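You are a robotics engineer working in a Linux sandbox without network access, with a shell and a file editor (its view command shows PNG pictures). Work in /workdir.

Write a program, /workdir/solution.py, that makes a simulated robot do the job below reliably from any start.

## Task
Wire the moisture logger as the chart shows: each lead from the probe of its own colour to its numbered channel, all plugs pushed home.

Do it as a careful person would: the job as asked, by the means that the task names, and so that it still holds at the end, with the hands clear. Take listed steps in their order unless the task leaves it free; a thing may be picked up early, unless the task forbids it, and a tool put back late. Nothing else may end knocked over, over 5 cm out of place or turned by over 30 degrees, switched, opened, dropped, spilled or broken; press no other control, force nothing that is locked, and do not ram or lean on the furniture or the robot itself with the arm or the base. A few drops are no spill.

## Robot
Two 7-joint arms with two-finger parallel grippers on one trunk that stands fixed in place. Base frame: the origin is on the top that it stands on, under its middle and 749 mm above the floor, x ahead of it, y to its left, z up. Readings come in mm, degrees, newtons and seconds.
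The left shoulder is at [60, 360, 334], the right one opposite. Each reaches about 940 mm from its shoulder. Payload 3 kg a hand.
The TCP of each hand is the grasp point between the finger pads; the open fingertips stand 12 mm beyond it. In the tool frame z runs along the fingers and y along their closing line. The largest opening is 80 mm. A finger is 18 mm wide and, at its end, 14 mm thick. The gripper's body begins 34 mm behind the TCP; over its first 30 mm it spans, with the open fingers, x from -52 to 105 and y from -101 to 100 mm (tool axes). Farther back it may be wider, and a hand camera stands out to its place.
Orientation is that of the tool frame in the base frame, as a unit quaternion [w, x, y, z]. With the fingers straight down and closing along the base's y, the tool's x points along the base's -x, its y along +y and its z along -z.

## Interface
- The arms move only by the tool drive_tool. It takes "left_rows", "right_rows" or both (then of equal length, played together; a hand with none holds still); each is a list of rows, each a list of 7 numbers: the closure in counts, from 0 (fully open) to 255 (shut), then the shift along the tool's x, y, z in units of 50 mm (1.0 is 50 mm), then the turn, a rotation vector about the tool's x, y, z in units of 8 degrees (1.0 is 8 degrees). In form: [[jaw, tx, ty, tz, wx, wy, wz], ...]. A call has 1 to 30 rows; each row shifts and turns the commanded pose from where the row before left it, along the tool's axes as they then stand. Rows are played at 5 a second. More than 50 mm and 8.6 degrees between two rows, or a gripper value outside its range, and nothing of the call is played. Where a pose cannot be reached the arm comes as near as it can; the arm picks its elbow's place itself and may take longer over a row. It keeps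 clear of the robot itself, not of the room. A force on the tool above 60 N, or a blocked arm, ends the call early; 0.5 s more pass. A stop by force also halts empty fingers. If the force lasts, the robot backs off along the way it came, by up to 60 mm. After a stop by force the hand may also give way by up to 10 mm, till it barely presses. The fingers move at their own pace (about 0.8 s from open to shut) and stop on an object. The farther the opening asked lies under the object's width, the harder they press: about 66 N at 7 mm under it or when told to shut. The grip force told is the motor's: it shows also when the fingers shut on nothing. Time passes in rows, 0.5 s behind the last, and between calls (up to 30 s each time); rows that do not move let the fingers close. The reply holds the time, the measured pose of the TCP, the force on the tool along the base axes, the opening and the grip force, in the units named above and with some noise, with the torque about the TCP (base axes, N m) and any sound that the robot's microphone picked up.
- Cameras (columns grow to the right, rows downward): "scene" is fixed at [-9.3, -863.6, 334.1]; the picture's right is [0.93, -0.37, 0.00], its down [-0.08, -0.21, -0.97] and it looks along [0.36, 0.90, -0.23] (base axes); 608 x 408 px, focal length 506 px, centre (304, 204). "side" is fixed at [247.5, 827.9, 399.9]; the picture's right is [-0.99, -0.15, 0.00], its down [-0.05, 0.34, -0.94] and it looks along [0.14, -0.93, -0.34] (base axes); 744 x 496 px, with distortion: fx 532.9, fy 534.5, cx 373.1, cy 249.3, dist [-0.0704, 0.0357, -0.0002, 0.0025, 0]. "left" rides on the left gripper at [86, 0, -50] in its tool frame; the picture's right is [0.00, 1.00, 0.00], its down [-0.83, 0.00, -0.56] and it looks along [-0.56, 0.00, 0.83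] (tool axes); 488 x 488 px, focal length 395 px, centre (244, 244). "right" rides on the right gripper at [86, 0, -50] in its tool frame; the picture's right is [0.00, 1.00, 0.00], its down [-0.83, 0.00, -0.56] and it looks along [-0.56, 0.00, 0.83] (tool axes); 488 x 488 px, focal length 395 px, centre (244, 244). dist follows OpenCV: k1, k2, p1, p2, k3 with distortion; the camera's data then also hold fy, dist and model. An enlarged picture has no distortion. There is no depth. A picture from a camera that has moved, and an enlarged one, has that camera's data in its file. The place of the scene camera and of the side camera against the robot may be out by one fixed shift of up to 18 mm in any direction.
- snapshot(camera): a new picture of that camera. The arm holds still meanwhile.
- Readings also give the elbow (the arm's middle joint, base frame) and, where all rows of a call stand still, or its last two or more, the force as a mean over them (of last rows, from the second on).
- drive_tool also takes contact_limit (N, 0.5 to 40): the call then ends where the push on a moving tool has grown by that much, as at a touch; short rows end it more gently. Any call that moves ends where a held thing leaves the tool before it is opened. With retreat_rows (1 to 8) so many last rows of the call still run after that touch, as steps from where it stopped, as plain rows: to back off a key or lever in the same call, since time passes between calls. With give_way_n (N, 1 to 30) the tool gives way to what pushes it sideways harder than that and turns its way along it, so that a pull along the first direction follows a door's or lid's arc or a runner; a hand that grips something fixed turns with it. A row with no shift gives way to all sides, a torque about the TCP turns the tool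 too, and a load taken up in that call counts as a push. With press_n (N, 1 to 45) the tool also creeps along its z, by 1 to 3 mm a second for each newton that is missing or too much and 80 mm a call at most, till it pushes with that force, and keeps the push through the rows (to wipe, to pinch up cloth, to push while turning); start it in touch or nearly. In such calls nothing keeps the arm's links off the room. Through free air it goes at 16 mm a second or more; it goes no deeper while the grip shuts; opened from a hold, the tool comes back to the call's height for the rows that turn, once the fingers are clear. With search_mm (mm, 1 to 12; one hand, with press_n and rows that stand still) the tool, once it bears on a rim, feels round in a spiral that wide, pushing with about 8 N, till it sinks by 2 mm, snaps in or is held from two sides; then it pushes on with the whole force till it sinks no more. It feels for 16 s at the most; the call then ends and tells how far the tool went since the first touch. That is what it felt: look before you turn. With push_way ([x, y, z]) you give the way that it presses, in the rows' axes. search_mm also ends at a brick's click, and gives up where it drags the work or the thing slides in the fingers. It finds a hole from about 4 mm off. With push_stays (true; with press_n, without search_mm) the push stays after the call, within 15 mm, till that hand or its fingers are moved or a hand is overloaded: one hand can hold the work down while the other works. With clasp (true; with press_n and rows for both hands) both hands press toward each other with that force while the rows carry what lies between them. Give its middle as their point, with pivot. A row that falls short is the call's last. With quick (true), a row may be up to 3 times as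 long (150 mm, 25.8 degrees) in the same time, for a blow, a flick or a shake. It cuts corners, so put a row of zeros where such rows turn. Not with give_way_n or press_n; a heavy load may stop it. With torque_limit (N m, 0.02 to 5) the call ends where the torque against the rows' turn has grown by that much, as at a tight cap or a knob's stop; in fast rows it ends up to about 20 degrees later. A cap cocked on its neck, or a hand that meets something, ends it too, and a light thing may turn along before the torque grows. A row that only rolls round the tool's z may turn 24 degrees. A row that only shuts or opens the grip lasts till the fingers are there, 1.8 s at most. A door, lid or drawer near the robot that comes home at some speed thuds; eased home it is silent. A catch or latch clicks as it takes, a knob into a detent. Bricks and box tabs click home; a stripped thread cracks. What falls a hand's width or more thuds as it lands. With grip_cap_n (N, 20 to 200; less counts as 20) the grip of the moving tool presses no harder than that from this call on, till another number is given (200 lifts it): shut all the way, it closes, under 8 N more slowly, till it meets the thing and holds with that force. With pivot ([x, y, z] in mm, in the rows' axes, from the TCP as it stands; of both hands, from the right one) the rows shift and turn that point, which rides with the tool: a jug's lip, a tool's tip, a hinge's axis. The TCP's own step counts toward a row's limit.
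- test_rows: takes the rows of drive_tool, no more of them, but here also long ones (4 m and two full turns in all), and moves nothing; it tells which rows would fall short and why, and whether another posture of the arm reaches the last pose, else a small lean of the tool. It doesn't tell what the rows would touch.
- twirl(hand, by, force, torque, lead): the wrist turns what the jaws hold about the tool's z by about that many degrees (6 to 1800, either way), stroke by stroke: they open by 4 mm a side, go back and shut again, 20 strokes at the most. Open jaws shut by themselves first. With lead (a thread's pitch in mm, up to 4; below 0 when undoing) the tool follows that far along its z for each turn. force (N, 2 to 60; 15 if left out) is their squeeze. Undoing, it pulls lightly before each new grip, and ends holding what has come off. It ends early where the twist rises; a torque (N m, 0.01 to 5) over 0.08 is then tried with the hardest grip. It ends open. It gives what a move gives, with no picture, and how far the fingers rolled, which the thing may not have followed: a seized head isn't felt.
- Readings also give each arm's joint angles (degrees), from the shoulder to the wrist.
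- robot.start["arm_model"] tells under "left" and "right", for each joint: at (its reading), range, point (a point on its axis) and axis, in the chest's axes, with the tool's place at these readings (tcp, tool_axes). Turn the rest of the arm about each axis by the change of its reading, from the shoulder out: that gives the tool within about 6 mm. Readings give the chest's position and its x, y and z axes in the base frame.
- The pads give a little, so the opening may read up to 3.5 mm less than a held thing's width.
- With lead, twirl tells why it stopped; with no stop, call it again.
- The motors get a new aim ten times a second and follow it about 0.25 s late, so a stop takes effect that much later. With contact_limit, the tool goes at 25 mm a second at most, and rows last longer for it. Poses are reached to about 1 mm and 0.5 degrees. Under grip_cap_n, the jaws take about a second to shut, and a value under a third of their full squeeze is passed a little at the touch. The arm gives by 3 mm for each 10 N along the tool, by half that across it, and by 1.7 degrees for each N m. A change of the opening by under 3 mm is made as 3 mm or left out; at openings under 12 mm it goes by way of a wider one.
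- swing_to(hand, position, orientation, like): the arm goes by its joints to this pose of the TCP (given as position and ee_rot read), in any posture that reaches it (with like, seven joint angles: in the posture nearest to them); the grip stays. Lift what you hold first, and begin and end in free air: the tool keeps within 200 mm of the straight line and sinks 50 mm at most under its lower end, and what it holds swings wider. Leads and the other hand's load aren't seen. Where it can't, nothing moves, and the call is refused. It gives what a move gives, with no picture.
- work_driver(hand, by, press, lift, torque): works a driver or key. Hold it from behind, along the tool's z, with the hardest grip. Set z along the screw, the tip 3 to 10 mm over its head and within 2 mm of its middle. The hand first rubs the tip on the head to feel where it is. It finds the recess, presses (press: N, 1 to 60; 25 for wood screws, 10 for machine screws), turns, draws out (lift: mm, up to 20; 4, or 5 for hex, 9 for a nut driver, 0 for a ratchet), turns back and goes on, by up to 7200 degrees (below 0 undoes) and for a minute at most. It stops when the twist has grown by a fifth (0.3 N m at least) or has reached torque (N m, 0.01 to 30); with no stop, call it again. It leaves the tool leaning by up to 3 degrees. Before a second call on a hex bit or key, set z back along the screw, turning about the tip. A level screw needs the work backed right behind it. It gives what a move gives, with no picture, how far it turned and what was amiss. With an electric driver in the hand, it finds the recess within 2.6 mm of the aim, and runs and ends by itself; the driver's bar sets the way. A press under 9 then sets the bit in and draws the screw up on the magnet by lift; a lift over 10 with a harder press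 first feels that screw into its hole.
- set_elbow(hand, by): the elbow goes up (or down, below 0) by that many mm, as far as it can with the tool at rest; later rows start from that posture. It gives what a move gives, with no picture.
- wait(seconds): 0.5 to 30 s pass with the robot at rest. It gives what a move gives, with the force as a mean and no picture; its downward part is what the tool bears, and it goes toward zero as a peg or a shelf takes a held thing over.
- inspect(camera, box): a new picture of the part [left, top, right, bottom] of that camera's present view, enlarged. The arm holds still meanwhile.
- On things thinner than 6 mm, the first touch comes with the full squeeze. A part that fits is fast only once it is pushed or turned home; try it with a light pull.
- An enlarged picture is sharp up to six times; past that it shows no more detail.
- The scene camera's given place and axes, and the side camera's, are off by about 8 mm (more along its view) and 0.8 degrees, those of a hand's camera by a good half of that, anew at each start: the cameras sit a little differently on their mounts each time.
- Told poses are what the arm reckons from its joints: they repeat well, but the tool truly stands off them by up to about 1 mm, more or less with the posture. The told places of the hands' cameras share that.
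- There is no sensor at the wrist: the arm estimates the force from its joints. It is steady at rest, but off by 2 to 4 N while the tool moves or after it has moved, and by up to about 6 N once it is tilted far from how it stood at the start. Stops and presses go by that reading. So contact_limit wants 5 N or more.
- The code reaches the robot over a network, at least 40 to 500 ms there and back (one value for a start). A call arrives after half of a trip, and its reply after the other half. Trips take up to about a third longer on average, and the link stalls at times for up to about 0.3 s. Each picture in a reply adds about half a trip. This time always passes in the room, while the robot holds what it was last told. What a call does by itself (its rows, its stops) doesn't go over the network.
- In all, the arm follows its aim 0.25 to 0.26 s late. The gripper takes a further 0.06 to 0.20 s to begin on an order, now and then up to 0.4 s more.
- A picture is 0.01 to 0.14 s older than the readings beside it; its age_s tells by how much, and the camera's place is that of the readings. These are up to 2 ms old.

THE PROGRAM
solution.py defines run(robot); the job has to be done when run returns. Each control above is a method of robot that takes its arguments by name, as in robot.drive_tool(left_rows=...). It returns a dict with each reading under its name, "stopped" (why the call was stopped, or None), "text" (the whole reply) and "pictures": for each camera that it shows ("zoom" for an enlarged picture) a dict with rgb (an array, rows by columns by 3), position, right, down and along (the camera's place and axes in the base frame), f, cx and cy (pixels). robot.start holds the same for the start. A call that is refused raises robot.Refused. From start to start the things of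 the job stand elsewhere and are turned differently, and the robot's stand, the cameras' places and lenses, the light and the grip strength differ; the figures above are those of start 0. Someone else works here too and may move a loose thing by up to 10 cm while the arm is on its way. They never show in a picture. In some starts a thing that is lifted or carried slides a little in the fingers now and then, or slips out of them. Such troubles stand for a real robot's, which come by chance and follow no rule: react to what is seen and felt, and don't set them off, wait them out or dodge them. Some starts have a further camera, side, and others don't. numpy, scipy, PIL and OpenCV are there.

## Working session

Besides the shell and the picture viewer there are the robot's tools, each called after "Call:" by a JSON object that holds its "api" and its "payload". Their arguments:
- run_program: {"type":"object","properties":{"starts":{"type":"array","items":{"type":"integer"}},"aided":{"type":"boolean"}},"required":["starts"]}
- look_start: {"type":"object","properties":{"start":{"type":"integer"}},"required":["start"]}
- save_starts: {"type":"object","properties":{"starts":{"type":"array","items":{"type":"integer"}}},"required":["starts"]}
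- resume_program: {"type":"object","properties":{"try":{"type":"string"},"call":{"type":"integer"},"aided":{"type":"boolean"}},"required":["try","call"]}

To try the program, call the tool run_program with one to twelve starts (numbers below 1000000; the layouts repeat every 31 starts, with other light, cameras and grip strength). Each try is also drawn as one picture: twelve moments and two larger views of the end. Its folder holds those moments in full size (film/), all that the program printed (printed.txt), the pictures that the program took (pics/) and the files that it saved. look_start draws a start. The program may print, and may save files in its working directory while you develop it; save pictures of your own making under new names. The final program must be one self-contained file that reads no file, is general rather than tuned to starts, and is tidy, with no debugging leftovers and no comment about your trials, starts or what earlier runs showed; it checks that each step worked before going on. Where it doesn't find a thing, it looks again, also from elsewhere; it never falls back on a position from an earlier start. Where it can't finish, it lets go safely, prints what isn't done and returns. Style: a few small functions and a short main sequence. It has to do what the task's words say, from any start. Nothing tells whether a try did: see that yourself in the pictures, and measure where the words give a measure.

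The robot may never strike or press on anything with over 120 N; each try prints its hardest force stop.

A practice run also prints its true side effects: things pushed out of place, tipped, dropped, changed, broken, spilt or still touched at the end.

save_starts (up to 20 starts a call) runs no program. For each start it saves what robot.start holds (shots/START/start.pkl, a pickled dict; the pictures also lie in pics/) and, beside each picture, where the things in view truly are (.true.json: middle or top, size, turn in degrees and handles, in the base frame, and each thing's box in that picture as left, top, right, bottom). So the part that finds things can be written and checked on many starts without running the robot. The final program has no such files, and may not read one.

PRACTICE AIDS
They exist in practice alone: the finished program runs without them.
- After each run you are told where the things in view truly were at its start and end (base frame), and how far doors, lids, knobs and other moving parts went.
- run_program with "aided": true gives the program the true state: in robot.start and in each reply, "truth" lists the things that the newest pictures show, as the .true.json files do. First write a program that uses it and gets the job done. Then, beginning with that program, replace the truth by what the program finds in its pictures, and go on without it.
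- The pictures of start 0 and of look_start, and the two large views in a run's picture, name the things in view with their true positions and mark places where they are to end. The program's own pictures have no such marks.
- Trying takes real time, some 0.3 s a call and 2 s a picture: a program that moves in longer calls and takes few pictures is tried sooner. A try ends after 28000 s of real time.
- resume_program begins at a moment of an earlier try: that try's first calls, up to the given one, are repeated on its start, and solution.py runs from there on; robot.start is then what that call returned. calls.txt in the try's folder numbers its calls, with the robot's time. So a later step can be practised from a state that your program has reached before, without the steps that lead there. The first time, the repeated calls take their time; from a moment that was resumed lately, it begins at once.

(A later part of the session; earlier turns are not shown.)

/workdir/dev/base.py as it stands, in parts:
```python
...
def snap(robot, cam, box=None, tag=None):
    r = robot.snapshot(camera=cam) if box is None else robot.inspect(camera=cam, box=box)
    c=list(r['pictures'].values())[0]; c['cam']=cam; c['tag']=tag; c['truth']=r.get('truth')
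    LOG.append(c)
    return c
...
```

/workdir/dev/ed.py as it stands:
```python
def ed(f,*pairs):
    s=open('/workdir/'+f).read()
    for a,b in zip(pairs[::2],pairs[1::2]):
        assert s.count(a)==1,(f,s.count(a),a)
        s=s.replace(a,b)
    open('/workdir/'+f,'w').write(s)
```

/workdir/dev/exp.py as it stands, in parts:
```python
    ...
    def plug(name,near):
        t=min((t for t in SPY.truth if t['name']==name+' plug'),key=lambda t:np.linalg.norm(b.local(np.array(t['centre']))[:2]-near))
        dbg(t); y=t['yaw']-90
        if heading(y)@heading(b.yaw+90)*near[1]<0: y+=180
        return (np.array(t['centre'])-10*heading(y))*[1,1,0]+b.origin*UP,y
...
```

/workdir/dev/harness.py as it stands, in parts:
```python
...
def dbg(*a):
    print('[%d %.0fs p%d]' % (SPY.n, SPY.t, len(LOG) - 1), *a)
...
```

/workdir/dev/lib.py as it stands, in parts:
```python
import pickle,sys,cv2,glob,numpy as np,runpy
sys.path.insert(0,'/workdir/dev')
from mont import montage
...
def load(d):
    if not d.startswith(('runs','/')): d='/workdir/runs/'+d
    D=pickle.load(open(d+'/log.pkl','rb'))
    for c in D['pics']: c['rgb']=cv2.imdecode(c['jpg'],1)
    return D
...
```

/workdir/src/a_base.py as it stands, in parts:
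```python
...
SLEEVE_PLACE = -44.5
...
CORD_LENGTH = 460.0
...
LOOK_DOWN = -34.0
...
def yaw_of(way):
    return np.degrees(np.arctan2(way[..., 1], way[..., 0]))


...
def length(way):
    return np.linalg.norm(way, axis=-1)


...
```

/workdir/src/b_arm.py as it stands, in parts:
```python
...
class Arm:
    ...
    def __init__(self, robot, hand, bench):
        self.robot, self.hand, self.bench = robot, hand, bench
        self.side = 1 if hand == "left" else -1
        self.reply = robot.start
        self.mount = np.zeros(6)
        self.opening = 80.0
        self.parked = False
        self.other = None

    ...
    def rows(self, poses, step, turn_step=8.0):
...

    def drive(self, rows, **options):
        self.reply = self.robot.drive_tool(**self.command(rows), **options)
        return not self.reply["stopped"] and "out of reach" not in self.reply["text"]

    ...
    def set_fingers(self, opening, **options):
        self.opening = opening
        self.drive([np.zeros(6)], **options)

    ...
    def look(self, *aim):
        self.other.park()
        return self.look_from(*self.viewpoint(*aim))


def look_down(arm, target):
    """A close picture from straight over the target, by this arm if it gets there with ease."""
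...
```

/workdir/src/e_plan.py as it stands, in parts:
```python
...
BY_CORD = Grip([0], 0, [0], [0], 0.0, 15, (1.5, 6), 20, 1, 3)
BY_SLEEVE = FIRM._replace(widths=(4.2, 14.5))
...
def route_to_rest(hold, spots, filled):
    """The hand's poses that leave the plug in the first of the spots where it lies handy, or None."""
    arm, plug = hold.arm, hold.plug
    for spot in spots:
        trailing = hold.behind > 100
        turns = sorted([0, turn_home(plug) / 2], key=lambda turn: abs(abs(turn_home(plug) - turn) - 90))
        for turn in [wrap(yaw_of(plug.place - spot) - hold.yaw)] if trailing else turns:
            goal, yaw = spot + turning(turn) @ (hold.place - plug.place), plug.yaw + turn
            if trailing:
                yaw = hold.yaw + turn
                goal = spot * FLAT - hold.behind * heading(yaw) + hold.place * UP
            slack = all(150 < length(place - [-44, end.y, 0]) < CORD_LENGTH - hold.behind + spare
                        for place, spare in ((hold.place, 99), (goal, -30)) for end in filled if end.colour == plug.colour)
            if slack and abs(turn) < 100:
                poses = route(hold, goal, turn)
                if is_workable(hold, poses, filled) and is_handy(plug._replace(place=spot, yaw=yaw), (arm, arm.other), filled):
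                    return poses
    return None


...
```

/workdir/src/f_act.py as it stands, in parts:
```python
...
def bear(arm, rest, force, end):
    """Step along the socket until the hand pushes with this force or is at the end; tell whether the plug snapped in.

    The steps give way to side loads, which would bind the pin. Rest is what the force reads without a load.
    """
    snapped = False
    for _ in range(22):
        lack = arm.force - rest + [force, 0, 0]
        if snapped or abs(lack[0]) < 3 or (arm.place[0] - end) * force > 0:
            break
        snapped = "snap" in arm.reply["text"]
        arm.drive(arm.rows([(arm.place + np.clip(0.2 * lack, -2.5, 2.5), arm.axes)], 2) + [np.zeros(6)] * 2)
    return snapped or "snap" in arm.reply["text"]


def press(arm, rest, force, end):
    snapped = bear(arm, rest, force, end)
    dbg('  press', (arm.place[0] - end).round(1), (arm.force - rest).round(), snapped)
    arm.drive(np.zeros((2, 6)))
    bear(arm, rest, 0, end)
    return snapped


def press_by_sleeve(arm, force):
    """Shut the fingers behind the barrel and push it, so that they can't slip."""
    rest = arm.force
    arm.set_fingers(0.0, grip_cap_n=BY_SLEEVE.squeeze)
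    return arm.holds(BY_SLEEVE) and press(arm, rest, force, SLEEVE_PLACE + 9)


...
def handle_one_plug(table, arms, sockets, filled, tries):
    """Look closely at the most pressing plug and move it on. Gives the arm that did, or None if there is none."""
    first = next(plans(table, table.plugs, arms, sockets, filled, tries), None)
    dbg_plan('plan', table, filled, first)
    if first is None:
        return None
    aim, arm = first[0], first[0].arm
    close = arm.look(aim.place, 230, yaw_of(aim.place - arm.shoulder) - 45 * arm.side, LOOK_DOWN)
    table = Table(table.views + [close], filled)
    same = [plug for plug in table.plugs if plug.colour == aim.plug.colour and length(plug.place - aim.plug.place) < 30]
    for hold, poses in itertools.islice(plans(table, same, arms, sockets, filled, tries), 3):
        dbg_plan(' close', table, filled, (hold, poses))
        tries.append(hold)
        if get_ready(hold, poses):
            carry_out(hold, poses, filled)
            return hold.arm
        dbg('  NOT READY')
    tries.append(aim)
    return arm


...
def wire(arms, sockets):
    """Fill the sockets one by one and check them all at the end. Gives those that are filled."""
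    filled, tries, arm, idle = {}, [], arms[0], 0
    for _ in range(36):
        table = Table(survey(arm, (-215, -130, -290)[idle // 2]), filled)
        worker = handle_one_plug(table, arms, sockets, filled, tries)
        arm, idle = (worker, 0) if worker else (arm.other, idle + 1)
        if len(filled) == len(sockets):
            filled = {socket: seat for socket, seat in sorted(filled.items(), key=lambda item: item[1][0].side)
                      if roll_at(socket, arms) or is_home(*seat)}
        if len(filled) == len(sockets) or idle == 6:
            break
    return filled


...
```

```bash
cd /workdir && ls dev && cat dev/build.sh dev/harness.py dev/hooks.py dev/sum.py dev/pushes.py dev/log.sh dev/tr.sh dev/ed.py
```

```text
M0.pkl
M1.pkl
ba.py
ba2.py
base.py
build.sh
check.py
collect.py
crops.pkl
det.py
draw.py
ed.py
end.py
exp.py
exp2.py
harness.py
hooks.py
layouts.py
lib.py
log.sh
m1.py
m2.py
m3.py
maps.py
mkexp.py
mont.py
mos.py
nr.py
old_base.py
pushes.py
show.py
sol_011.py
sol_015.py
src_011
src_015
stops.py
sum.py
t1.py
t2.py
t3.py
t4.py
t5.py
t6.py
t7.py
t8.py
t9.py
tr.sh
#!/bin/sh
# build.sh [seed]: dev build; with a seed also a dry run on a fake robot
cd /workdir
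cat src/*.py dev/harness.py dev/draw.py dev/hooks.py > solution.py
python3 dev/check.py $1


# ---- development harness
import sys, pickle, time
_run = run
LOG = []
TAG = ['']
class _Spy:
    def __init__(s, robot): s._r = robot; s.start = robot.start; s.Refused = robot.Refused; s.n = 0; s.t = 0; s.truth = robot.start.get('truth'); s.f = open('trace.txt', 'w', buffering=1)
    def __getattr__(s, name):
        def call(**kw):
            s.n += 1
            who = '/'.join(f.f_code.co_name for f in _frames())
            try: r = getattr(s._r, name)(**kw)
            except s.Refused as e:
                print(s.n, name, who, 'REFUSED', e, file=s.f); raise
            s.t = r.get('t', s.t); s.truth = r.get('truth', s.truth)
            h = kw.get('hand') or ('left' if 'left_rows' in kw else 'right' if 'right_rows' in kw else None)
            extra = [l[:230] for l in r['text'].split('\n') if not l.startswith(('left_', 'right_', 'chest', 't:', 'left joints', 'right joints'))]
            for c in r['pictures'].values():
                LOG.append(dict(c, cam=kw.get('camera'), who=who, tag=TAG[0], truth=r.get('truth'), call=s.n)); extra = ['pic %d' % (len(LOG) - 1)]
            st = ' '.join('%s=%s' % (k[:5], r[h + '_' + k]) for k in ('position', 'ft_force', 'grip_width', 'joint angles')).replace(', ', ',') if h and 't' in r else ''
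            if name != 'wait': print(s.n, s.t, name, h, who, st, *extra, file=s.f)
            return r
        return call
def _frames():
    f = sys._getframe(2); out = []
    while f and f.f_code.co_name != 'run': out.append(f); f = f.f_back
    return out[::-1]
def dbg(*a):
    print('[%d %.0fs p%d]' % (SPY.n, SPY.t, len(LOG) - 1), *a)
def run(robot):
    global SPY
    real = sys.stdout; sys.stdout = open('out.txt', 'w', buffering=1); np.set_printoptions(precision=1, suppress=True, linewidth=200)
    SPY = _Spy(robot); t = time.time()
    try: _run(SPY)
    finally:
        print('real %.0f s, cpu %.0f s' % (time.time() - t, time.process_time()))
        for c in LOG: c['jpg'] = cv2.imencode('.jpg', c.pop('rgb'), [cv2.IMWRITE_JPEG_QUALITY, 97, cv2.IMWRITE_JPEG_SAMPLING_FACTOR, cv2.IMWRITE_JPEG_SAMPLING_FACTOR_444])[1]
        pickle.dump(dict(pics=LOG, **KEEP), open('log.pkl', 'wb')); sys.stdout = real
KEEP = {}

SCORES = []
import os
def dbg_score(p, s): SCORES.append((p, s))
def dbg_snap(arm, do=True): do and arm.robot.snapshot(camera=arm.hand)
def dbg_plan(tag, table, filled, plan):
    im = draw_table(table, filled, SCORES[:]); SCORES.clear()
    KEEP.setdefault('tables', {})[SPY.n] = dict(views=[i for v in table.views for i, c in enumerate(LOG) if c['position'] is v.picture['position']], filled=[tuple(s) for s in filled])
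    if plan:
        h, goal, s = plan[0], plan[1][-1], plan[0].plug.socket
        name = [k for k in ('FIRM', 'BY_SIDES', 'BY_ENDS', 'BY_CORD') if globals()[k] is h.grip][0]
        dbg(tag, len(filled), len(table.plugs), COLOURS[h.plug.colour], '(%.0f,%.0f,%.0f)' % (*h.plug.place[:2], h.plug.yaw), name, h.behind or '', h.arm.hand, 'lean', h.lean, 'flip', h.flip, 'cost %.1f' % h.cost, '-> (%.0f,%.0f)' % tuple(goal[0][:2]), 'sock %.0f' % s.y)
        for (p, A), col in ((pose_of(h), (0, 255, 255)), (goal, (0, 128, 255))):
            for k in (-1, 1):
                cv2.polylines(im, [np.array([_px(p + A[:, 0] * u + A[:, 1] * k * (h.grip.opening / 2 + v)) for u, v in ((-9, 0), (9, 0), (9, 14), (-9, 14))])], True, col, 1)
    else: dbg(tag, len(filled), len(table.plugs), None)
    cv2.imwrite('map_%04d.jpg' % SPY.n, im)
def dbg_end(arms, sockets):
    seen = {}
    for arm, y in ((arms[0], 310), (arms[0], 0), (arms[1], -310)):
        TAG[0] = 'end'; look_with_either(arm, [-45., y, 48], 300, 0, -20)
        for t in SPY.truth or []:
            if 'plug' in t['name']: seen[tuple(t['centre'])] = t['name'][:3], arms[0].bench.local(np.array(t['centre'])).round().astype(int).tolist()
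    dbg('END', str(sorted(seen.values(), key=lambda s: -s[1][1])).replace(' ', '').replace("'", ''))
import sys,glob,re
from collections import Counter
T=Counter()
for f in sorted(glob.glob(f'/workdir/runs/{sys.argv[1]}_*/out.txt'),key=lambda f:int(re.search(r'start(\d+)',f)[1])):
    txt=open(f).read(); seq=[]
    for blk in txt.split(']  close ')[1:]:
        head=blk.split('\n')[0]; body=blk.split('] plan')[0]; g=re.search(r'FIRM|SIDES|ENDS|CORD',head)[0][0]
        col=head.split()[2]; col='k' if col=='black' else col[0]; s=int(head.split()[-1]); col=col.upper() if abs(s)>200 else col
        if 'NOT READY' in body: o='n'
        elif re.search(r'push .*True',body): o='+' if not re.search(r'push .*False',body) else '2'
        elif 'push' in body: o='P'
        elif 'back from' in body: o='B'
        elif 'laid True' in body: o=''
        elif re.search(r'laid False.* -?0\.\d\n',body): o='d'
        elif 'laid False' in body: o='c'
        else: o='x'
        seq.append(col+(g if g!='F' else '')+o); T[g+o]+=1
    print(re.search(r'start(\d+)',f)[1],'undone',txt.count('Not done'),'idle',len(re.findall(r'plan \d+ \d+ None',txt)),'plans',txt.count('] plan'),'gone',txt.count('GONE'),':',*seq)
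print(sorted(T.items()))
import sys,glob,re,numpy as np
for f in sorted(glob.glob(f'/workdir/runs/{sys.argv[1]}/out.txt'),key=lambda f:int(re.search(r'start(\d+)',f)[1])):
    txt=open(f).read(); tr={int(l.split()[0]):l for l in open(f.replace('out.txt','trace.txt')) if l[0].isdigit()}
    yaw=np.radians(float(re.findall(r'right \d+ .*\] (\S+)\n',txt)[-1])); o=[]
    for blk in txt.split(']  close ')[1:]:
        head=blk.split('\n')[0]; body=blk.split('] plan')[0]; s=''
        for m in re.finditer(r'\[(\d+) .*push \[(.*)\] (\w+)',body):
            e=np.array(m[2].split(),float); w=re.search(r'first touch: \[(.*?)\]',tr[int(m[1])])
            w=np.array(w[1].split(','),float)@[np.cos(yaw),np.sin(yaw),0] if w else np.nan
            s+=('%.0f>'%(e[0]-w) if not s else ',')+'%.0f'%e[0]+('*' if m[3]=='True' else '')
        if s: o.append(re.sub(r'.*lean (\S+) flip (\d).*',r'\1/\2:',head).replace('/0','').replace('/1','f')+s+'z%.1f'%e[2])
    print(re.search(r'start(\d+)',f)[1],'|',*o)
#!/bin/sh
# compact log: one line per action
grep -v "\] plan.*sock" /workdir/runs/$1/out.txt | sed -E 's/^\[[0-9]+ [0-9]+s p[0-9]+\]   /@/; s/ +/ /g; s/\[ /[/g; s/ \]/]/g; s/ close//; s/lean //; s/flip //; s/cost //; s/BY_//; s/True/ok/g; s/False/NO/g' | tr '\n' '~' | sed 's/~@/ /g' | tr '~' '\n'
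#!/bin/sh
awk -v a=$2 -v b=$3 '$1>=a && $1<=b' /workdir/runs/$1/trace.txt | sed -E 's/wire\/(handle_one_plug\/)?//; s/drive_tool //; s/\/<genexpr>|\/drive|; the commanded.*|look_with_either\/|look_from\/|carry_out\/|\.[0-9]//g; s/stops so far[^N]*N//' | cut -c1-${4:-230}
def ed(f,*pairs):
    s=open('/workdir/'+f).read()
    for a,b in zip(pairs[::2],pairs[1::2]):
        assert s.count(a)==1,(f,s.count(a),a)
        s=s.replace(a,b)
    open('/workdir/'+f,'w').write(s)
```

```bash
cd /workdir && cat > /tmp/e1.py <<'EOF'
import sys; sys.path.insert(0,'/workdir/dev')
from ed import ed
ed('src/f_act.py',
"arm.look(aim.place, 230, yaw_of(aim.place - arm.shoulder) - 45 * arm.side, LOOK_DOWN)","look_down(arm, aim.place)",
'''    """Step along the socket until the hand pushes with this force or is at the end; tell whether the plug snapped in.

    The steps give way to side loads, which would bind the pin. Rest is what the force reads without a load.
    """
    snapped = False
    for _ in range(22):
        lack = arm.force - rest + [force, 0, 0]
        if snapped or abs(lack[0]) < 3 or (arm.place[0] - end) * force > 0:
            break
        snapped = "snap" in arm.reply["text"]
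        arm.drive(arm.rows([(arm.place + np.clip(0.2 * lack, -2.5, 2.5), arm.axes)], 2) + [np.zeros(6)] * 2)
    return snapped or "snap" in arm.reply["text"]


def press(arm, rest, force, end):
    snapped = bear(arm, rest, force, end)
    dbg('  press', (arm.place[0] - end).round(1), (arm.force - rest).round(), snapped)
    arm.drive(np.zeros((2, 6)))
    bear(arm, rest, 0, end)
    return snapped
''','''    """Step along the socket until the hand pushes with this force, is at the end, or is one step past a snap.

    The steps give way to side loads, which would bind the pin. Rest is what the force reads without a load.
    """
    for _ in range(22):
        lack, last = arm.force - rest + [force, 0, 0], arm.snapped and force > 0
        if abs(lack[0]) < 3 or (arm.place[0] - end) * force > 0:
            return
        arm.drive(arm.rows([(arm.place + np.clip(0.2 * lack, -2.5, 2.5), arm.axes)], 2) + [np.zeros(6)] * 3)
        if last:
            return


def press(arm, rest, force, end):
    """Push and ease off again; tell whether the plug has snapped in."""
    bear(arm, rest, force, end)
    dbg('  press', (arm.place[0] - end).round(1), (arm.force - rest).round(), arm.snapped)
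    bear(arm, rest, 0, end)
    return arm.snapped
''',
'''    rest = arm.force
    arm.set_fingers(0.0, grip_cap_n=BY_SLEEVE.squeeze)''','''    rest, arm.snapped = arm.force, False
    arm.set_fingers(0.0, grip_cap_n=BY_SLEEVE.squeeze)''',
'''    rest = arm.force
    if not enter''','''    arm.drive(np.zeros((3, 6)))
    rest, arm.snapped = arm.force, False
    if not enter''')
ed('src/b_arm.py',
'''        self.parked = False
        self.other = None''','''        self.parked = self.snapped = False
        self.other = None''',
'''**options)
        return not self.reply["stopped"]''','''**options)
        self.snapped |= "snap" in self.reply["text"]
        return not self.reply["stopped"]''')
ed('src/e_plan.py',
'''            slack = all(150 < length(place - [-44, end.y, 0]) < CORD_LENGTH - hold.behind + spare
                        for place, spare in ((hold.place, 99), (goal, -30)) for end in filled if end.colour == plug.colour)
            if slack and abs(turn) < 100:''','''            if abs(turn) < 100 and all(150 < length(goal - end) < CORD_LENGTH - hold.behind - 30 for end in wired):''',
'''    arm, plug = hold.arm, hold.plug
    for spot in spots:''','''    arm, plug = hold.arm, hold.plug
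    wired = [[SLEEVE_PLACE, socket.y, 0] for socket in filled if socket.colour == plug.colour]
    if hold.grip is BY_CORD and any(length(hold.place - end) < 150 for end in wired):
        return None
    for spot in spots:''')
EOF
python3 /tmp/e1.py; grep -h -o "heard.*" runs/015_*/trace.txt | cut -c1-80 | sed -E 's/[0-9.]+/N/g' | sort | uniq -c | sort -rn | head -20; cat dev/check.py; time sh dev/build.sh 1
```

```text
     62 heard: snap stopped in row N (right hand): it sank and bears again, or is held f
     42 heard: snap stopped in row N (left hand): it sank and bears again, or is held fr
      9 heard: snap stops so far: N, the hardest at N N stopped in row N (left hand): i
      8 heard: snap stops so far: N, the hardest at N N stopped in row N (right hand): 
      4 heard: snap stops so far: N, the hardest at N N stopped in row N (left hand): 
      2 heard: thud stops so far: N, the hardest at N N
      2 heard: snap stops so far: N, the hardest at N N stopped in row N (right hand):
      1 heard: thud stopped in row N (left hand): the held thing left the tool; the com
      1 heard: thud
"""undefined globals + dry run of solution.py on a fake kinematic robot with random outcomes"""
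from lib import *
import dis,builtins,types,os,random,time
from scipy.spatial.transform import Rotation as R
G=runpy.run_path('/workdir/solution.py'); G=G['wire'].__globals__
used=set()
def walk(c):
    for i in dis.get_instructions(c):
        if i.opname in('LOAD_GLOBAL','LOAD_NAME','LOAD_ATTR'): used.add(i.argval)
        if i.opname=='LOAD_GLOBAL' and i.argval not in G and not hasattr(builtins,i.argval) and i.argval!='SPY': print('UNDEFINED',i.argval,c.co_name)
    for k in c.co_consts:
        if isinstance(k,types.CodeType): walk(k)
walk(compile(open('/workdir/solution.py').read(),'s','exec'))
print('unused',[k for k in G if k not in used and not k.startswith('__') and k!='run'])
D=load('013_start2')
class Fake:
    class Refused(Exception): pass
    def __init__(s): s.start=pickle.load(open('/workdir/shots/2/start.pkl','rb')); s.r={k:v for k,v in s.start.items() if k!='pictures'}; s.k=0; s.t0=time.time()
    def rep(s,**k): return dict(dict(s.r,stopped=None,text='',pictures={}),**k)
    def drive_tool(s,**k):
        h='left' if 'left_rows' in k else 'right'; p=np.array(s.r[h+'_position'],float); q=R.from_quat(np.roll(s.r[h+'_ee_rot'],-1)); assert 0<len(k[h+'_rows'])<=30
        import json; json.dumps(k)
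        for row in k[h+'_rows']:
            assert np.linalg.norm(row[1:4])<=1 and np.linalg.norm(row[4:])<=1.07 and 0<=row[0]<=255
            p=p+q.apply(np.array(row[1:4])*50); q=q*R.from_rotvec(np.array(row[4:])*8,degrees=True)
        was=s.r[h+'_grip_width']; w=80*(1-row[0]/255)
        if w==0: w=was if s.shut else random.choice([0]+9*[33 if was>40 else 12.5 if was>18 else 3])
        s.shut=row[0]==255
        s.r.update({h+'_position':p.tolist(),h+'_ee_rot':np.roll(q.as_quat(),1).tolist(),h+'_grip_width':w})
        return s.rep(text='snap'*(random.random()<.7),stopped='x' if 'contact_limit' in k and random.random()<.1 else None)
    def swing_to(s,hand,position,orientation,like):
        if random.random()<.05: raise s.Refused('no')
        s.r.update({hand+'_position':position,hand+'_ee_rot':orientation}); return s.rep()
    def test_rows(s,**k): assert len(list(k.values())[0])<=30; return s.rep(text='every row is in reach'*(random.random()<.9))
    def snapshot(s,camera):
        if s.k<16: c=D['pics'][s.k]
        else: c=min(D['pics'][16:22],key=lambda c:np.linalg.norm(np.array(c['position'])-s.r[camera+'_position'])+1e3*(c['cam']!=camera))
        s.k+=1; return s.rep(pictures={camera:dict(c)})
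if len(sys.argv)>1:
    os.makedirs('/tmp/fake',exist_ok=True); os.chdir('/tmp/fake'); random.seed(int(sys.argv[1])); G['run'](Fake()); print('dry run ok')
unused ['os']
dry run ok
real	1m42.774s
user	1m41.481s
sys	0m2.584s
```

```bash
cd /workdir && sed -i 's/for _ in range(36):/for _ in range(44):/' src/f_act.py && sh dev/build.sh && cp solution.py dev/sol_023.py && rm -rf dev/src_023 && cp -r src dev/src_023
```

```text
unused ['os']
```

Call:
{"api": "run_program", "payload": {"starts": [0,1,2,4,6,7,8,9,10,11,12,13], "aided": true}}

```text
start 0: the program ran to its end; ended at 2621 s after 1256 calls; force stops 0; side effects: none; picture: runs/023_start0/film.png
truly, at the start (base frame, mm): red lead middle [427.0, -109.0, -6.0]; red plug middle [367.0, 151.0, -2.0], turned -161.0 degrees; red plug middle [438.0, -373.0, -2.0], turned -9.0 degrees; yellow lead middle [198.0, -20.0, -6.0]; yellow plug middle [170.0, 243.0, -2.0], turned -171.0 degrees; yellow plug middle [249.0, -283.0, -2.0], turned 11.0 degrees; green lead middle [435.0, 76.0, -6.0]; green plug middle [367.0, 328.0, -2.0], turned -151.0 degrees; green plug middle [497.0, -183.0, -2.0], turned 17.0 degrees; blue lead middle [318.0, -96.0, -6.0]; blue plug middle [282.0, 169.0, -2.0], turned -172.0 degrees; blue plug middle [357.0, -361.0, -2.0], turned 8.0 degrees; white lead middle [352.0, -72.0, -4.0]; white plug middle [322.0, 176.0, -2.0], turned -24.0 degrees; white plug middle [429.0, -319.0, -2.0], turned -179.0 degrees; black lead middle [247.0, 12.0, -6.0]
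truly, at the end (base frame, mm): red lead middle [337.0, 240.0, 12.0]; red plug middle [432.0, 417.0, 39.0], turned 96.0 degrees; red plug middle [472.0, 92.0, 39.0], turned -88.0 degrees; yellow lead middle [349.0, 152.0, 17.0]; yellow plug middle [443.0, 328.0, 39.0], turned 95.0 degrees; yellow plug middle [483.0, -4.0, 39.0], turned -83.0 degrees; green lead middle [354.0, 84.0, 10.0]; green plug middle [454.0, 239.0, 39.0], turned 96.0 degrees; green plug middle [489.0, -51.0, 39.0], turned 99.0 degrees; blue lead middle [378.0, -20.0, 17.0]; blue plug middle [466.0, 139.0, 39.0], turned -81.0 degrees; blue plug middle [507.0, -198.0, 39.0], turned -140.0 degrees; white lead middle [382.0, -137.0, 14.0]; white plug middle [477.0, 44.0, 39.0], turned -83.0 degrees; white plug middle [518.0, -287.0, 39.0], turned -83.0 degrees; black lead middle [318.0, -142.0, 4.0]

start 1: the program ran to its end; ended at 1685 s after 827 calls; force stops 0; side effects: none; picture: runs/023_start1/film.png
truly, at the start (base frame, mm): red lead middle [333.0, 158.0, -2.0]; red plug middle [534.0, 326.0, 3.0], turned -54.0 degrees; red plug middle [136.0, -14.0, 3.0], turned 117.0 degrees; yellow lead middle [223.0, 251.0, -2.0]; yellow plug middle [369.0, 448.0, 3.0], turned 167.0 degrees; green lead middle [354.0, 32.0, 0.0]; green plug middle [531.0, 196.0, 3.0], turned -91.0 degrees; green plug middle [147.0, -92.0, 3.0], turned -89.0 degrees; blue lead middle [394.0, 261.0, -1.0]; blue plug middle [606.0, 424.0, 3.0], turned -51.0 degrees; blue plug middle [171.0, 112.0, 3.0], turned 122.0 degrees; white lead middle [433.0, 145.0, -2.0]; white plug middle [644.0, 297.0, 3.0], turned -74.0 degrees; white plug middle [222.0, -13.0, 3.0], turned 115.0 degrees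; black lead middle [261.0, 155.0, -2.0]; black plug middle [445.0, 351.0, 3.0], turned -43.0 degrees
truly, at the end (base frame, mm): red lead middle [535.0, 292.0, 16.0]; red plug middle [733.0, 318.0, 44.0], turned 39.0 degrees; red plug middle [494.0, 93.0, 44.0], turned -137.0 degrees; yellow lead middle [469.0, 228.0, 18.0]; yellow plug middle [667.0, 256.0, 44.0], turned 42.0 degrees; yellow plug middle [425.0, 27.0, 44.0], turned -138.0 degrees; green lead middle [400.0, 146.0, 19.0]; green plug middle [602.0, 195.0, 44.0], turned -134.0 degrees; green plug middle [390.0, -6.0, 44.0], turned 63.0 degrees; blue lead middle [328.0, 92.0, 23.0]; blue plug middle [529.0, 126.0, 44.0], turned -136.0 degrees; blue plug middle [282.0, -108.0, 44.0], turned -139.0 degrees; white lead middle [284.0, 32.0, 18.0]; white plug middle [459.0, 60.0, 44.0], turned 45.0 degrees; white plug middle [217.0, -170.0, 44.0], turned 43.0 degrees; black lead middle [173.0, 60.0, 8.0]

start 2: the program ran to its end; ended at 2205 s after 1007 calls; force stops 0; side effects: none; picture: runs/023_start2/film.png
truly, at the start (base frame, mm): red lead middle [357.0, -48.0, -2.0]; red plug middle [341.0, 214.0, 3.0], turned -171.0 degrees; red plug middle [322.0, -308.0, 3.0], turned -3.0 degrees; yellow lead middle [178.0, -40.0, -2.0]; yellow plug middle [171.0, 183.0, 3.0], turned 142.0 degrees; yellow plug middle [179.0, -264.0, 3.0], turned -49.0 degrees; green lead middle [460.0, -44.0, -2.0]; green plug middle [449.0, 221.0, 3.0], turned 177.0 degrees; green plug middle [425.0, -305.0, 3.0], turned -22.0 degrees; blue lead middle [310.0, -72.0, -2.0]; blue plug middle [307.0, 185.0, 3.0], turned -163.0 degrees; blue plug middle [260.0, -329.0, 3.0], turned -4.0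 degrees; white lead middle [426.0, -87.0, -1.0]; white plug middle [404.0, 157.0, 3.0], turned 29.0 degrees; white plug middle [389.0, -346.0, 3.0], turned -176.0 degrees; black lead middle [242.0, -194.0, -2.0]
truly, at the end (base frame, mm): red lead middle [399.0, 135.0, 21.0]; red plug middle [500.0, 306.0, 44.0], turned 81.0 degrees; red plug middle [487.0, -22.0, 44.0], turned -93.0 degrees; yellow lead middle [378.0, 49.0, 16.0]; yellow plug middle [496.0, 216.0, 44.0], turned 86.0 degrees; yellow plug middle [483.0, -117.0, 44.0], turned 88.0 degrees; green lead middle [378.0, 11.0, 15.0]; green plug middle [492.0, 126.0, 44.0], turned 86.0 degrees; green plug middle [481.0, -165.0, 44.0], turned 95.0 degrees; blue lead middle [370.0, -138.0, 17.0]; blue plug middle [488.0, 26.0, 44.0], turned 86.0 degrees; blue plug middle [475.0, -313.0, 44.0], turned 88.0 degrees; white lead middle [364.0, -236.0, 15.0]; white plug middle [485.0, -69.0, 44.0], turned -93.0 degrees; white plug middle [471.0, -403.0, 44.0], turned -91.0 degrees; black lead middle [346.0, -346.0, 16.0]

start 4: the program ran to its end; ended at 1368 s after 688 calls; force stops 0; side effects: none; picture: runs/023_start4/film.png
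truly, at the start (base frame, mm): red lead middle [310.0, -32.0, -3.0]; red plug middle [293.0, 229.0, 1.0], turned 7.0 degrees; red plug middle [294.0, -297.0, 0.0], turned -178.0 degrees; yellow lead middle [222.0, -31.0, -4.0]; yellow plug middle [186.0, 218.0, 0.0], turned -136.0 degrees; yellow plug middle [160.0, -289.0, 0.0], turned -19.0 degrees; green lead middle [410.0, -28.0, -4.0]; green plug middle [384.0, 225.0, 0.0], turned 170.0 degrees; green plug middle [411.0, -287.0, 0.0], turned -3.0 degrees; blue lead middle [315.0, -35.0, -1.0]; blue plug middle [313.0, 225.0, 0.0], turned -174.0 degrees; blue plug middle [236.0, -285.0, 0.0], turned -21.0 degrees; white lead middle [346.0, 63.0, -4.0]; white plug middle [365.0, 330.0, 0.0], turned -4.0 degrees; white plug middle [324.0, -204.0, 0.0], turned 175.0 degrees; black lead middle [243.0, -70.0, -4.0]
truly, at the end (base frame, mm): red lead middle [416.0, 174.0, 31.0]; red plug middle [519.0, 371.0, 41.0], turned -96.0 degrees; red plug middle [480.0, 45.0, 41.0], turned -98.0 degrees; yellow lead middle [384.0, 145.0, 17.0]; yellow plug middle [509.0, 282.0, 41.0], turned 82.0 degrees; yellow plug middle [469.0, -50.0, 41.0], turned -99.0 degrees; green lead middle [369.0, 49.0, 11.0]; green plug middle [498.0, 192.0, 41.0], turned -96.0 degrees; green plug middle [464.0, -98.0, 41.0], turned 85.0 degrees; blue lead middle [356.0, -61.0, 15.0]; blue plug middle [487.0, 93.0, 41.0], turned 79.0 degrees; blue plug middle [447.0, -245.0, 41.0], turned -111.0 degrees; white lead middle [354.0, -140.0, 14.0]; white plug middle [475.0, -2.0, 41.0], turned -97.0 degrees; white plug middle [437.0, -334.0, 41.0], turned -99.0 degrees; black lead middle [252.0, -222.0, 5.0]

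start 6: the program ran to its end; ended at 1757 s after 869 calls; force stops 1, the hardest at 74 N; side effects: none; picture: runs/023_start6/film.png
truly, at the start (base frame, mm): red lead middle [411.0, 81.0, -2.0]; red plug middle [365.0, 345.0, 2.0], turned 10.0 degrees; red plug middle [456.0, -183.0, 2.0], turned -171.0 degrees; yellow lead middle [172.0, -14.0, -2.0]; yellow plug middle [154.0, 219.0, 2.0], turned 135.0 degrees; yellow plug middle [166.0, -248.0, 2.0], turned -43.0 degrees; green lead middle [440.0, -27.0, -1.0]; green plug middle [456.0, 230.0, 2.0], turned -178.0 degrees; green plug middle [457.0, -292.0, 2.0], turned 4.0 degrees; blue lead middle [388.0, -158.0, -1.0]; blue plug middle [231.0, 22.0, 2.0], turned 70.0 degrees; blue plug middle [418.0, -414.0, 2.0], turned 179.0 degrees; white lead middle [386.0, 1.0, -2.0]; white plug middle [335.0, 261.0, 2.0], turned 24.0 degrees; white plug middle [380.0, -265.0, 2.0], turned 168.0 degrees; black lead middle [226.0, -121.0, -2.0]
truly, at the end (base frame, mm): red lead middle [355.0, 217.0, 15.0]; red plug middle [466.0, 374.0, 43.0], turned -87.0 degrees; red plug middle [475.0, 46.0, 43.0], turned -89.0 degrees; yellow lead middle [360.0, 104.0, 16.0]; yellow plug middle [468.0, 284.0, 43.0], turned 88.0 degrees; yellow plug middle [477.0, -50.0, 43.0], turned 95.0 degrees; green lead middle [386.0, 10.0, 11.0]; green plug middle [470.0, 194.0, 44.0], turned -86.0 degrees; green plug middle [456.0, -236.0, 2.0], turned 18.0 degrees; blue lead middle [385.0, -96.0, 27.0]; blue plug middle [474.0, 94.0, 44.0], turned -88.0 degrees; blue plug middle [482.0, -246.0, 43.0], turned -88.0 degrees; white lead middle [370.0, -158.0, 19.0]; white plug middle [476.0, -2.0, 43.0],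 turned -88.0 degrees; white plug middle [485.0, -336.0, 43.0], turned -90.0 degrees; black lead middle [357.0, -284.0, 15.0]

start 7: the program ran to its end; ended at 2509 s after 1278 calls; force stops 0; side effects: none; picture: runs/023_start7/film.png
truly, at the start (base frame, mm): red lead middle [340.0, -182.0, -5.0]; red plug middle [318.0, 76.0, 0.0], turned 22.0 degrees; red plug middle [341.0, -438.0, 0.0], turned 169.0 degrees; yellow lead middle [198.0, -10.0, -5.0]; yellow plug middle [195.0, 256.0, 0.0], turned -172.0 degrees; yellow plug middle [209.0, -278.0, 0.0], turned 0.0 degrees; green lead middle [459.0, -182.0, -5.0]; green plug middle [409.0, 77.0, 0.0], turned -168.0 degrees; green plug middle [440.0, -433.0, 0.0], turned -29.0 degrees; blue lead middle [304.0, -158.0, -5.0]; blue plug middle [287.0, 92.0, 0.0], turned -152.0 degrees; blue plug middle [318.0, -413.0, 0.0], turned 15.0 degrees; white lead middle [363.0, -101.0, -5.0]; white plug middle [369.0, 150.0, 0.0], turned -44.0 degrees; white plug middle [379.0, -368.0, 0.0], turned -176.0 degrees; black lead middle [227.0, -130.0, -5.0]
truly, at the end (base frame, mm): red lead middle [356.0, 145.0, 13.0]; red plug middle [454.0, 307.0, 41.0], turned -87.0 degrees; red plug middle [477.0, -21.0, 41.0], turned -85.0 degrees; yellow lead middle [387.0, 10.0, 29.0]; yellow plug middle [460.0, 217.0, 41.0], turned 93.0 degrees; yellow plug middle [484.0, -116.0, 41.0], turned 93.0 degrees; green lead middle [366.0, -7.0, 11.0]; green plug middle [467.0, 127.0, 41.0], turned 93.0 degrees; green plug middle [487.0, -164.0, 41.0], turned -86.0 degrees; blue lead middle [373.0, -145.0, 13.0]; blue plug middle [474.0, 27.0, 41.0], turned -85.0 degrees; blue plug middle [497.0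, -312.0, 41.0], turned 97.0 degrees; white lead middle [387.0, -227.0, 14.0]; white plug middle [480.0, -68.0, 41.0], turned -86.0 degrees; white plug middle [504.0, -402.0, 41.0], turned -86.0 degrees; black lead middle [418.0, -300.0, 35.0]

start 8: the program ran to its end; ended at 2200 s after 1008 calls; force stops 2, the hardest at 60 N; side effects: none; picture: runs/023_start8/film.png
truly, at the start (base frame, mm): red lead middle [424.0, 17.0, 2.0]; red plug middle [392.0, 259.0, 4.0], turned -130.0 degrees; red plug middle [380.0, -243.0, 4.0], turned 1.0 degrees; yellow lead middle [264.0, 114.0, 0.0]; yellow plug middle [241.0, 372.0, 4.0], turned 176.0 degrees; yellow plug middle [269.0, -139.0, 4.0], turned -20.0 degrees; green lead middle [441.0, 46.0, 0.0]; green plug middle [444.0, 301.0, 4.0], turned -174.0 degrees; green plug middle [469.0, -173.0, 4.0], turned -109.0 degrees; blue lead middle [349.0, 12.0, 0.0]; blue plug middle [294.0, 264.0, 4.0], turned -171.0 degrees; blue plug middle [316.0, -245.0, 4.0], turned -13.0 degrees; white lead middle [399.0, -72.0, 0.0]; white plug middle [356.0, 193.0, 4.0], turned 9.0 degrees; white plug middle [441.0, -337.0, 4.0], turned -171.0 degrees; black lead middle [196.0, 27.0, 0.0]
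truly, at the end (base frame, mm): red lead middle [370.0, 224.0, 18.0]; red plug middle [471.0, 410.0, 45.0], turned 95.0 degrees; red plug middle [498.0, 83.0, 45.0], turned -87.0 degrees; yellow lead middle [376.0, 146.0, 22.0]; yellow plug middle [478.0, 320.0, 45.0], turned -82.0 degrees; yellow plug middle [505.0, -13.0, 45.0], turned 94.0 degrees; green lead middle [376.0, 83.0, 16.0]; green plug middle [486.0, 230.0, 45.0], turned 76.0 degrees; green plug middle [509.0, -61.0, 45.0], turned -84.0 degrees; blue lead middle [406.0, -27.0, 23.0]; blue plug middle [494.0, 131.0, 45.0], turned -83.0 degrees; blue plug middle [521.0, -208.0, 45.0], turned 147.0 degrees; white lead middle [403.0, -138.0, 19.0]; white plug middle [502.0, 35.0, 45.0], turned 95.0 degrees; white plug middle [528.0, -298.0, 45.0], turned 95.0 degrees; black lead middle [397.0, -260.0, 18.0]

start 9: the program ran to its end; ended at 2571 s after 1242 calls; force stops 0; side effects: none; picture: runs/023_start9/film.png
truly, at the start (base frame, mm): red lead middle [432.0, 44.0, -3.0]; red plug middle [382.0, 295.0, 2.0], turned 35.0 degrees; red plug middle [411.0, -217.0, 2.0], turned 167.0 degrees; yellow lead middle [219.0, 7.0, -3.0]; yellow plug middle [202.0, 272.0, 2.0], turned -170.0 degrees; yellow plug middle [184.0, -254.0, 2.0], turned -22.0 degrees; green lead middle [413.0, -83.0, -1.0]; green plug middle [404.0, 176.0, 2.0], turned 17.0 degrees; green plug middle [375.0, -345.0, 2.0], turned 178.0 degrees; blue lead middle [342.0, -154.0, -2.0]; blue plug middle [305.0, 103.0, 2.0], turned -160.0 degrees; blue plug middle [314.0, -415.0, 2.0], turned 1.0 degrees; white lead middle [356.0, -113.0, -1.0]; white plug middle [346.0, 145.0, 2.0], turned 1.0 degrees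; white plug middle [273.0, -356.0, 2.0], turned 150.0 degrees; black lead middle [265.0, 37.0, -3.0]
truly, at the end (base frame, mm): red lead middle [387.0, 125.0, 19.0]; red plug middle [475.0, 324.0, 43.0], turned -87.0 degrees; red plug middle [465.0, -4.0, 43.0], turned -92.0 degrees; yellow lead middle [352.0, 72.0, 17.0]; yellow plug middle [472.0, 234.0, 43.0], turned 87.0 degrees; yellow plug middle [462.0, -99.0, 43.0], turned -90.0 degrees; green lead middle [343.0, -2.0, 10.0]; green plug middle [469.0, 144.0, 43.0], turned 79.0 degrees; green plug middle [460.0, -148.0, 43.0], turned -92.0 degrees; blue lead middle [372.0, -146.0, 19.0]; blue plug middle [466.0, 44.0, 43.0], turned -91.0 degrees; blue plug middle [455.0, -295.0, 43.0], turned 89.0 degrees; white lead middle [385.0, -179.0, 26.0]; white plug middle [463.0, -52.0, 43.0], turned -92.0 degrees; white plug middle [453.0, -385.0, 43.0], turned -92.0 degrees; black lead middle [328.0, -327.0, 16.0]

start 10: the program ran to its end; ended at 1912 s after 786 calls; force stops 0; side effects: none; picture: runs/023_start10/film.png
truly, at the start (base frame, mm): red lead middle [419.0, 213.0, -1.0]; red plug middle [573.0, 418.0, 3.0], turned -4.0 degrees; red plug middle [221.0, 33.0, 3.0], turned 138.0 degrees; yellow lead middle [342.0, 318.0, 1.0]; yellow plug middle [485.0, 525.0, 3.0], turned 133.0 degrees; yellow plug middle [175.0, 150.0, 3.0], turned -89.0 degrees; green lead middle [323.0, -12.0, -1.0]; green plug middle [530.0, 154.0, 3.0], turned -45.0 degrees; green plug middle [142.0, -200.0, 3.0], turned 117.0 degrees; blue lead middle [303.0, 155.0, -1.0]; blue plug middle [467.0, 360.0, 3.0], turned 156.0 degrees; blue plug middle [141.0, -51.0, 3.0], turned -31.0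 degrees; white lead middle [404.0, 79.0, 0.0]; white plug middle [571.0, 277.0, 3.0], turned -33.0 degrees; white plug middle [176.0, -48.0, 3.0], turned 116.0 degrees; black lead middle [220.0, 115.0, -2.0]
truly, at the end (base frame, mm): red lead middle [530.0, 307.0, 17.0]; red plug middle [726.0, 344.0, 44.0], turned -132.0 degrees; red plug middle [498.0, 108.0, 44.0], turned -134.0 degrees; yellow lead middle [456.0, 215.0, 18.0]; yellow plug middle [663.0, 279.0, 44.0], turned 45.0 degrees; yellow plug middle [432.0, 39.0, 44.0], turned 49.0 degrees; green lead middle [483.0, 198.0, 17.0]; green plug middle [598.0, 217.0, 44.0], turned 43.0 degrees; green plug middle [377.0, 156.0, 6.0], turned 89.0 degrees; blue lead middle [333.0, 92.0, 20.0]; blue plug middle [531.0, 142.0, 44.0], turned -133.0 degrees; blue plug middle [296.0, -103.0, 44.0], turned -135.0 degrees; white lead middle [300.0, 42.0, 25.0]; white plug middle [465.0, 73.0, 44.0], turned -134.0 degrees; white plug middle [233.0, -167.0, 44.0], turned -133.0 degrees; black lead middle [166.0, 22.0, 8.0]

start 11: the program ran to its end; ended at 1840 s after 838 calls; force stops 0; side effects: none; picture: runs/023_start11/film.png
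truly, at the start (base frame, mm): red lead middle [401.0, -17.0, -1.0]; red plug middle [406.0, 251.0, 3.0], turned -1.0 degrees; red plug middle [395.0, -285.0, 3.0], turned 178.0 degrees; yellow lead middle [181.0, -10.0, 0.0]; yellow plug middle [305.0, 210.0, 3.0], turned 173.0 degrees; yellow plug middle [157.0, -258.0, 3.0], turned 24.0 degrees; green lead middle [422.0, -135.0, -1.0]; green plug middle [438.0, 132.0, 3.0], turned -178.0 degrees; green plug middle [381.0, -399.0, 3.0], turned -12.0 degrees; blue lead middle [316.0, -138.0, 0.0]; blue plug middle [326.0, 115.0, 3.0], turned -147.0 degrees; blue plug middle [268.0, -395.0, 3.0], turned 3.0 degrees; white lead middle [340.0, -54.0, -1.0]; white plug middle [350.0, 214.0, 3.0], turned -2.0 degrees; white plug middle [329.0, -322.0, 3.0], turned 177.0 degrees; black lead middle [192.0, -81.0, -1.0]
truly, at the end (base frame, mm): red lead middle [338.0, 95.0, 14.0]; red plug middle [458.0, 261.0, 44.0], turned -90.0 degrees; red plug middle [447.0, -67.0, 44.0], turned -93.0 degrees; yellow lead middle [341.0, 18.0, 17.0]; yellow plug middle [455.0, 171.0, 44.0], turned 87.0 degrees; yellow plug middle [444.0, -162.0, 44.0], turned 90.0 degrees; green lead middle [352.0, -93.0, 22.0]; green plug middle [451.0, 81.0, 44.0], turned -90.0 degrees; green plug middle [443.0, -210.0, 44.0], turned -92.0 degrees; blue lead middle [345.0, -194.0, 19.0]; blue plug middle [449.0, -19.0, 44.0], turned 88.0 degrees; blue plug middle [438.0, -358.0, 44.0], turned 88.0 degrees; white lead middle [329.0, -279.0, 13.0]; white plug middle [446.0, -115.0, 44.0], turned -91.0 degrees; white plug middle [435.0, -448.0, 44.0], turned -97.0 degrees; black lead middle [285.0, -176.0, 9.0]

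start 12: the program ran to its end; ended at 2846 s after 1172 calls; force stops 0; side effects: none; picture: runs/023_start12/film.png
truly, at the start (base frame, mm): red lead middle [339.0, -1.0, 2.0]; red plug middle [305.0, 265.0, 6.0], turned 6.0 degrees; red plug middle [332.0, -262.0, 6.0], turned 153.0 degrees; yellow lead middle [229.0, -11.0, 2.0]; yellow plug middle [181.0, 247.0, 6.0], turned -166.0 degrees; yellow plug middle [158.0, -232.0, 6.0], turned -65.0 degrees; green lead middle [427.0, 12.0, 3.0]; green plug middle [408.0, 251.0, 6.0], turned -133.0 degrees; green plug middle [436.0, -228.0, 6.0], turned 5.0 degrees; blue lead middle [277.0, 29.0, 3.0]; blue plug middle [232.0, 272.0, 6.0], turned -135.0 degrees; blue plug middle [308.0, -228.0, 6.0], turned 12.0 degrees; white lead middle [336.0, 18.0, 3.0]; white plug middle [367.0, 263.0, 6.0], turned -27.0 degrees; white plug middle [397.0, -232.0, 6.0], turned -174.0 degrees; black lead middle [246.0, -56.0, 2.0]
truly, at the end (base frame, mm): red lead middle [336.0, 236.0, 19.0]; red plug middle [433.0, 410.0, 47.0], turned -88.0 degrees; red plug middle [468.0, 84.0, 47.0], turned -84.0 degrees; yellow lead middle [348.0, 141.0, 20.0]; yellow plug middle [442.0, 320.0, 47.0], turned 96.0 degrees; yellow plug middle [479.0, -12.0, 47.0], turned -76.0 degrees; green lead middle [356.0, 60.0, 18.0]; green plug middle [452.0, 231.0, 47.0], turned 96.0 degrees; green plug middle [484.0, -59.0, 47.0], turned 96.0 degrees; blue lead middle [369.0, -50.0, 23.0]; blue plug middle [463.0, 132.0, 47.0], turned -84.0 degrees; blue plug middle [500.0, -206.0, 47.0], turned 95.0 degrees; white lead middle [378.0, -149.0, 19.0]; white plug middle [474.0, 36.0, 47.0], turned -84.0 degrees; white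 plug middle [510.0, -296.0, 47.0], turned -84.0 degrees; black lead middle [396.0, -280.0, 31.0]

start 13: the program ran to its end; ended at 2449 s after 1131 calls; force stops 0; side effects: none; picture: runs/023_start13/film.png
truly, at the start (base frame, mm): red lead middle [347.0, -56.0, 0.0]; red plug middle [325.0, 209.0, 3.0], turned -1.0 degrees; red plug middle [355.0, -319.0, 3.0], turned 163.0 degrees; yellow lead middle [140.0, -19.0, -2.0]; yellow plug middle [168.0, 244.0, 3.0], turned 155.0 degrees; yellow plug middle [150.0, -287.0, 3.0], turned 3.0 degrees; green lead middle [437.0, 16.0, -1.0]; green plug middle [413.0, 268.0, 3.0], turned -152.0 degrees; green plug middle [346.0, -230.0, 3.0], turned -31.0 degrees; blue lead middle [244.0, -150.0, -2.0]; blue plug middle [246.0, 114.0, 3.0], turned -175.0 degrees; blue plug middle [190.0, -407.0, 3.0], turned -25.0 degrees; white lead middle [396.0, -99.0, -2.0]; white plug middle [378.0, 163.0, 3.0], turned -169.0 degrees; white plug middle [440.0, -361.0, 3.0], turned 16.0 degrees; black lead middle [245.0, -13.0, -1.0]
truly, at the end (base frame, mm): red lead middle [356.0, 177.0, 17.0]; red plug middle [480.0, 333.0, 44.0], turned -94.0 degrees; red plug middle [463.0, 5.0, 44.0], turned -93.0 degrees; yellow lead middle [351.0, 80.0, 20.0]; yellow plug middle [476.0, 243.0, 44.0], turned -91.0 degrees; yellow plug middle [459.0, -91.0, 44.0], turned -91.0 degrees; green lead middle [340.0, 10.0, 14.0]; green plug middle [471.0, 153.0, 44.0], turned -92.0 degrees; green plug middle [456.0, -138.0, 44.0], turned -93.0 degrees; blue lead middle [346.0, -116.0, 25.0]; blue plug middle [466.0, 53.0, 44.0], turned 87.0 degrees; blue plug middle [449.0, -286.0, 44.0], turned 87.0 degrees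; white lead middle [343.0, -203.0, 15.0]; white plug middle [461.0, -42.0, 44.0], turned 88.0 degrees; white plug middle [444.0, -376.0, 44.0], turned 87.0 degrees; black lead middle [319.0, -322.0, 18.0]
```

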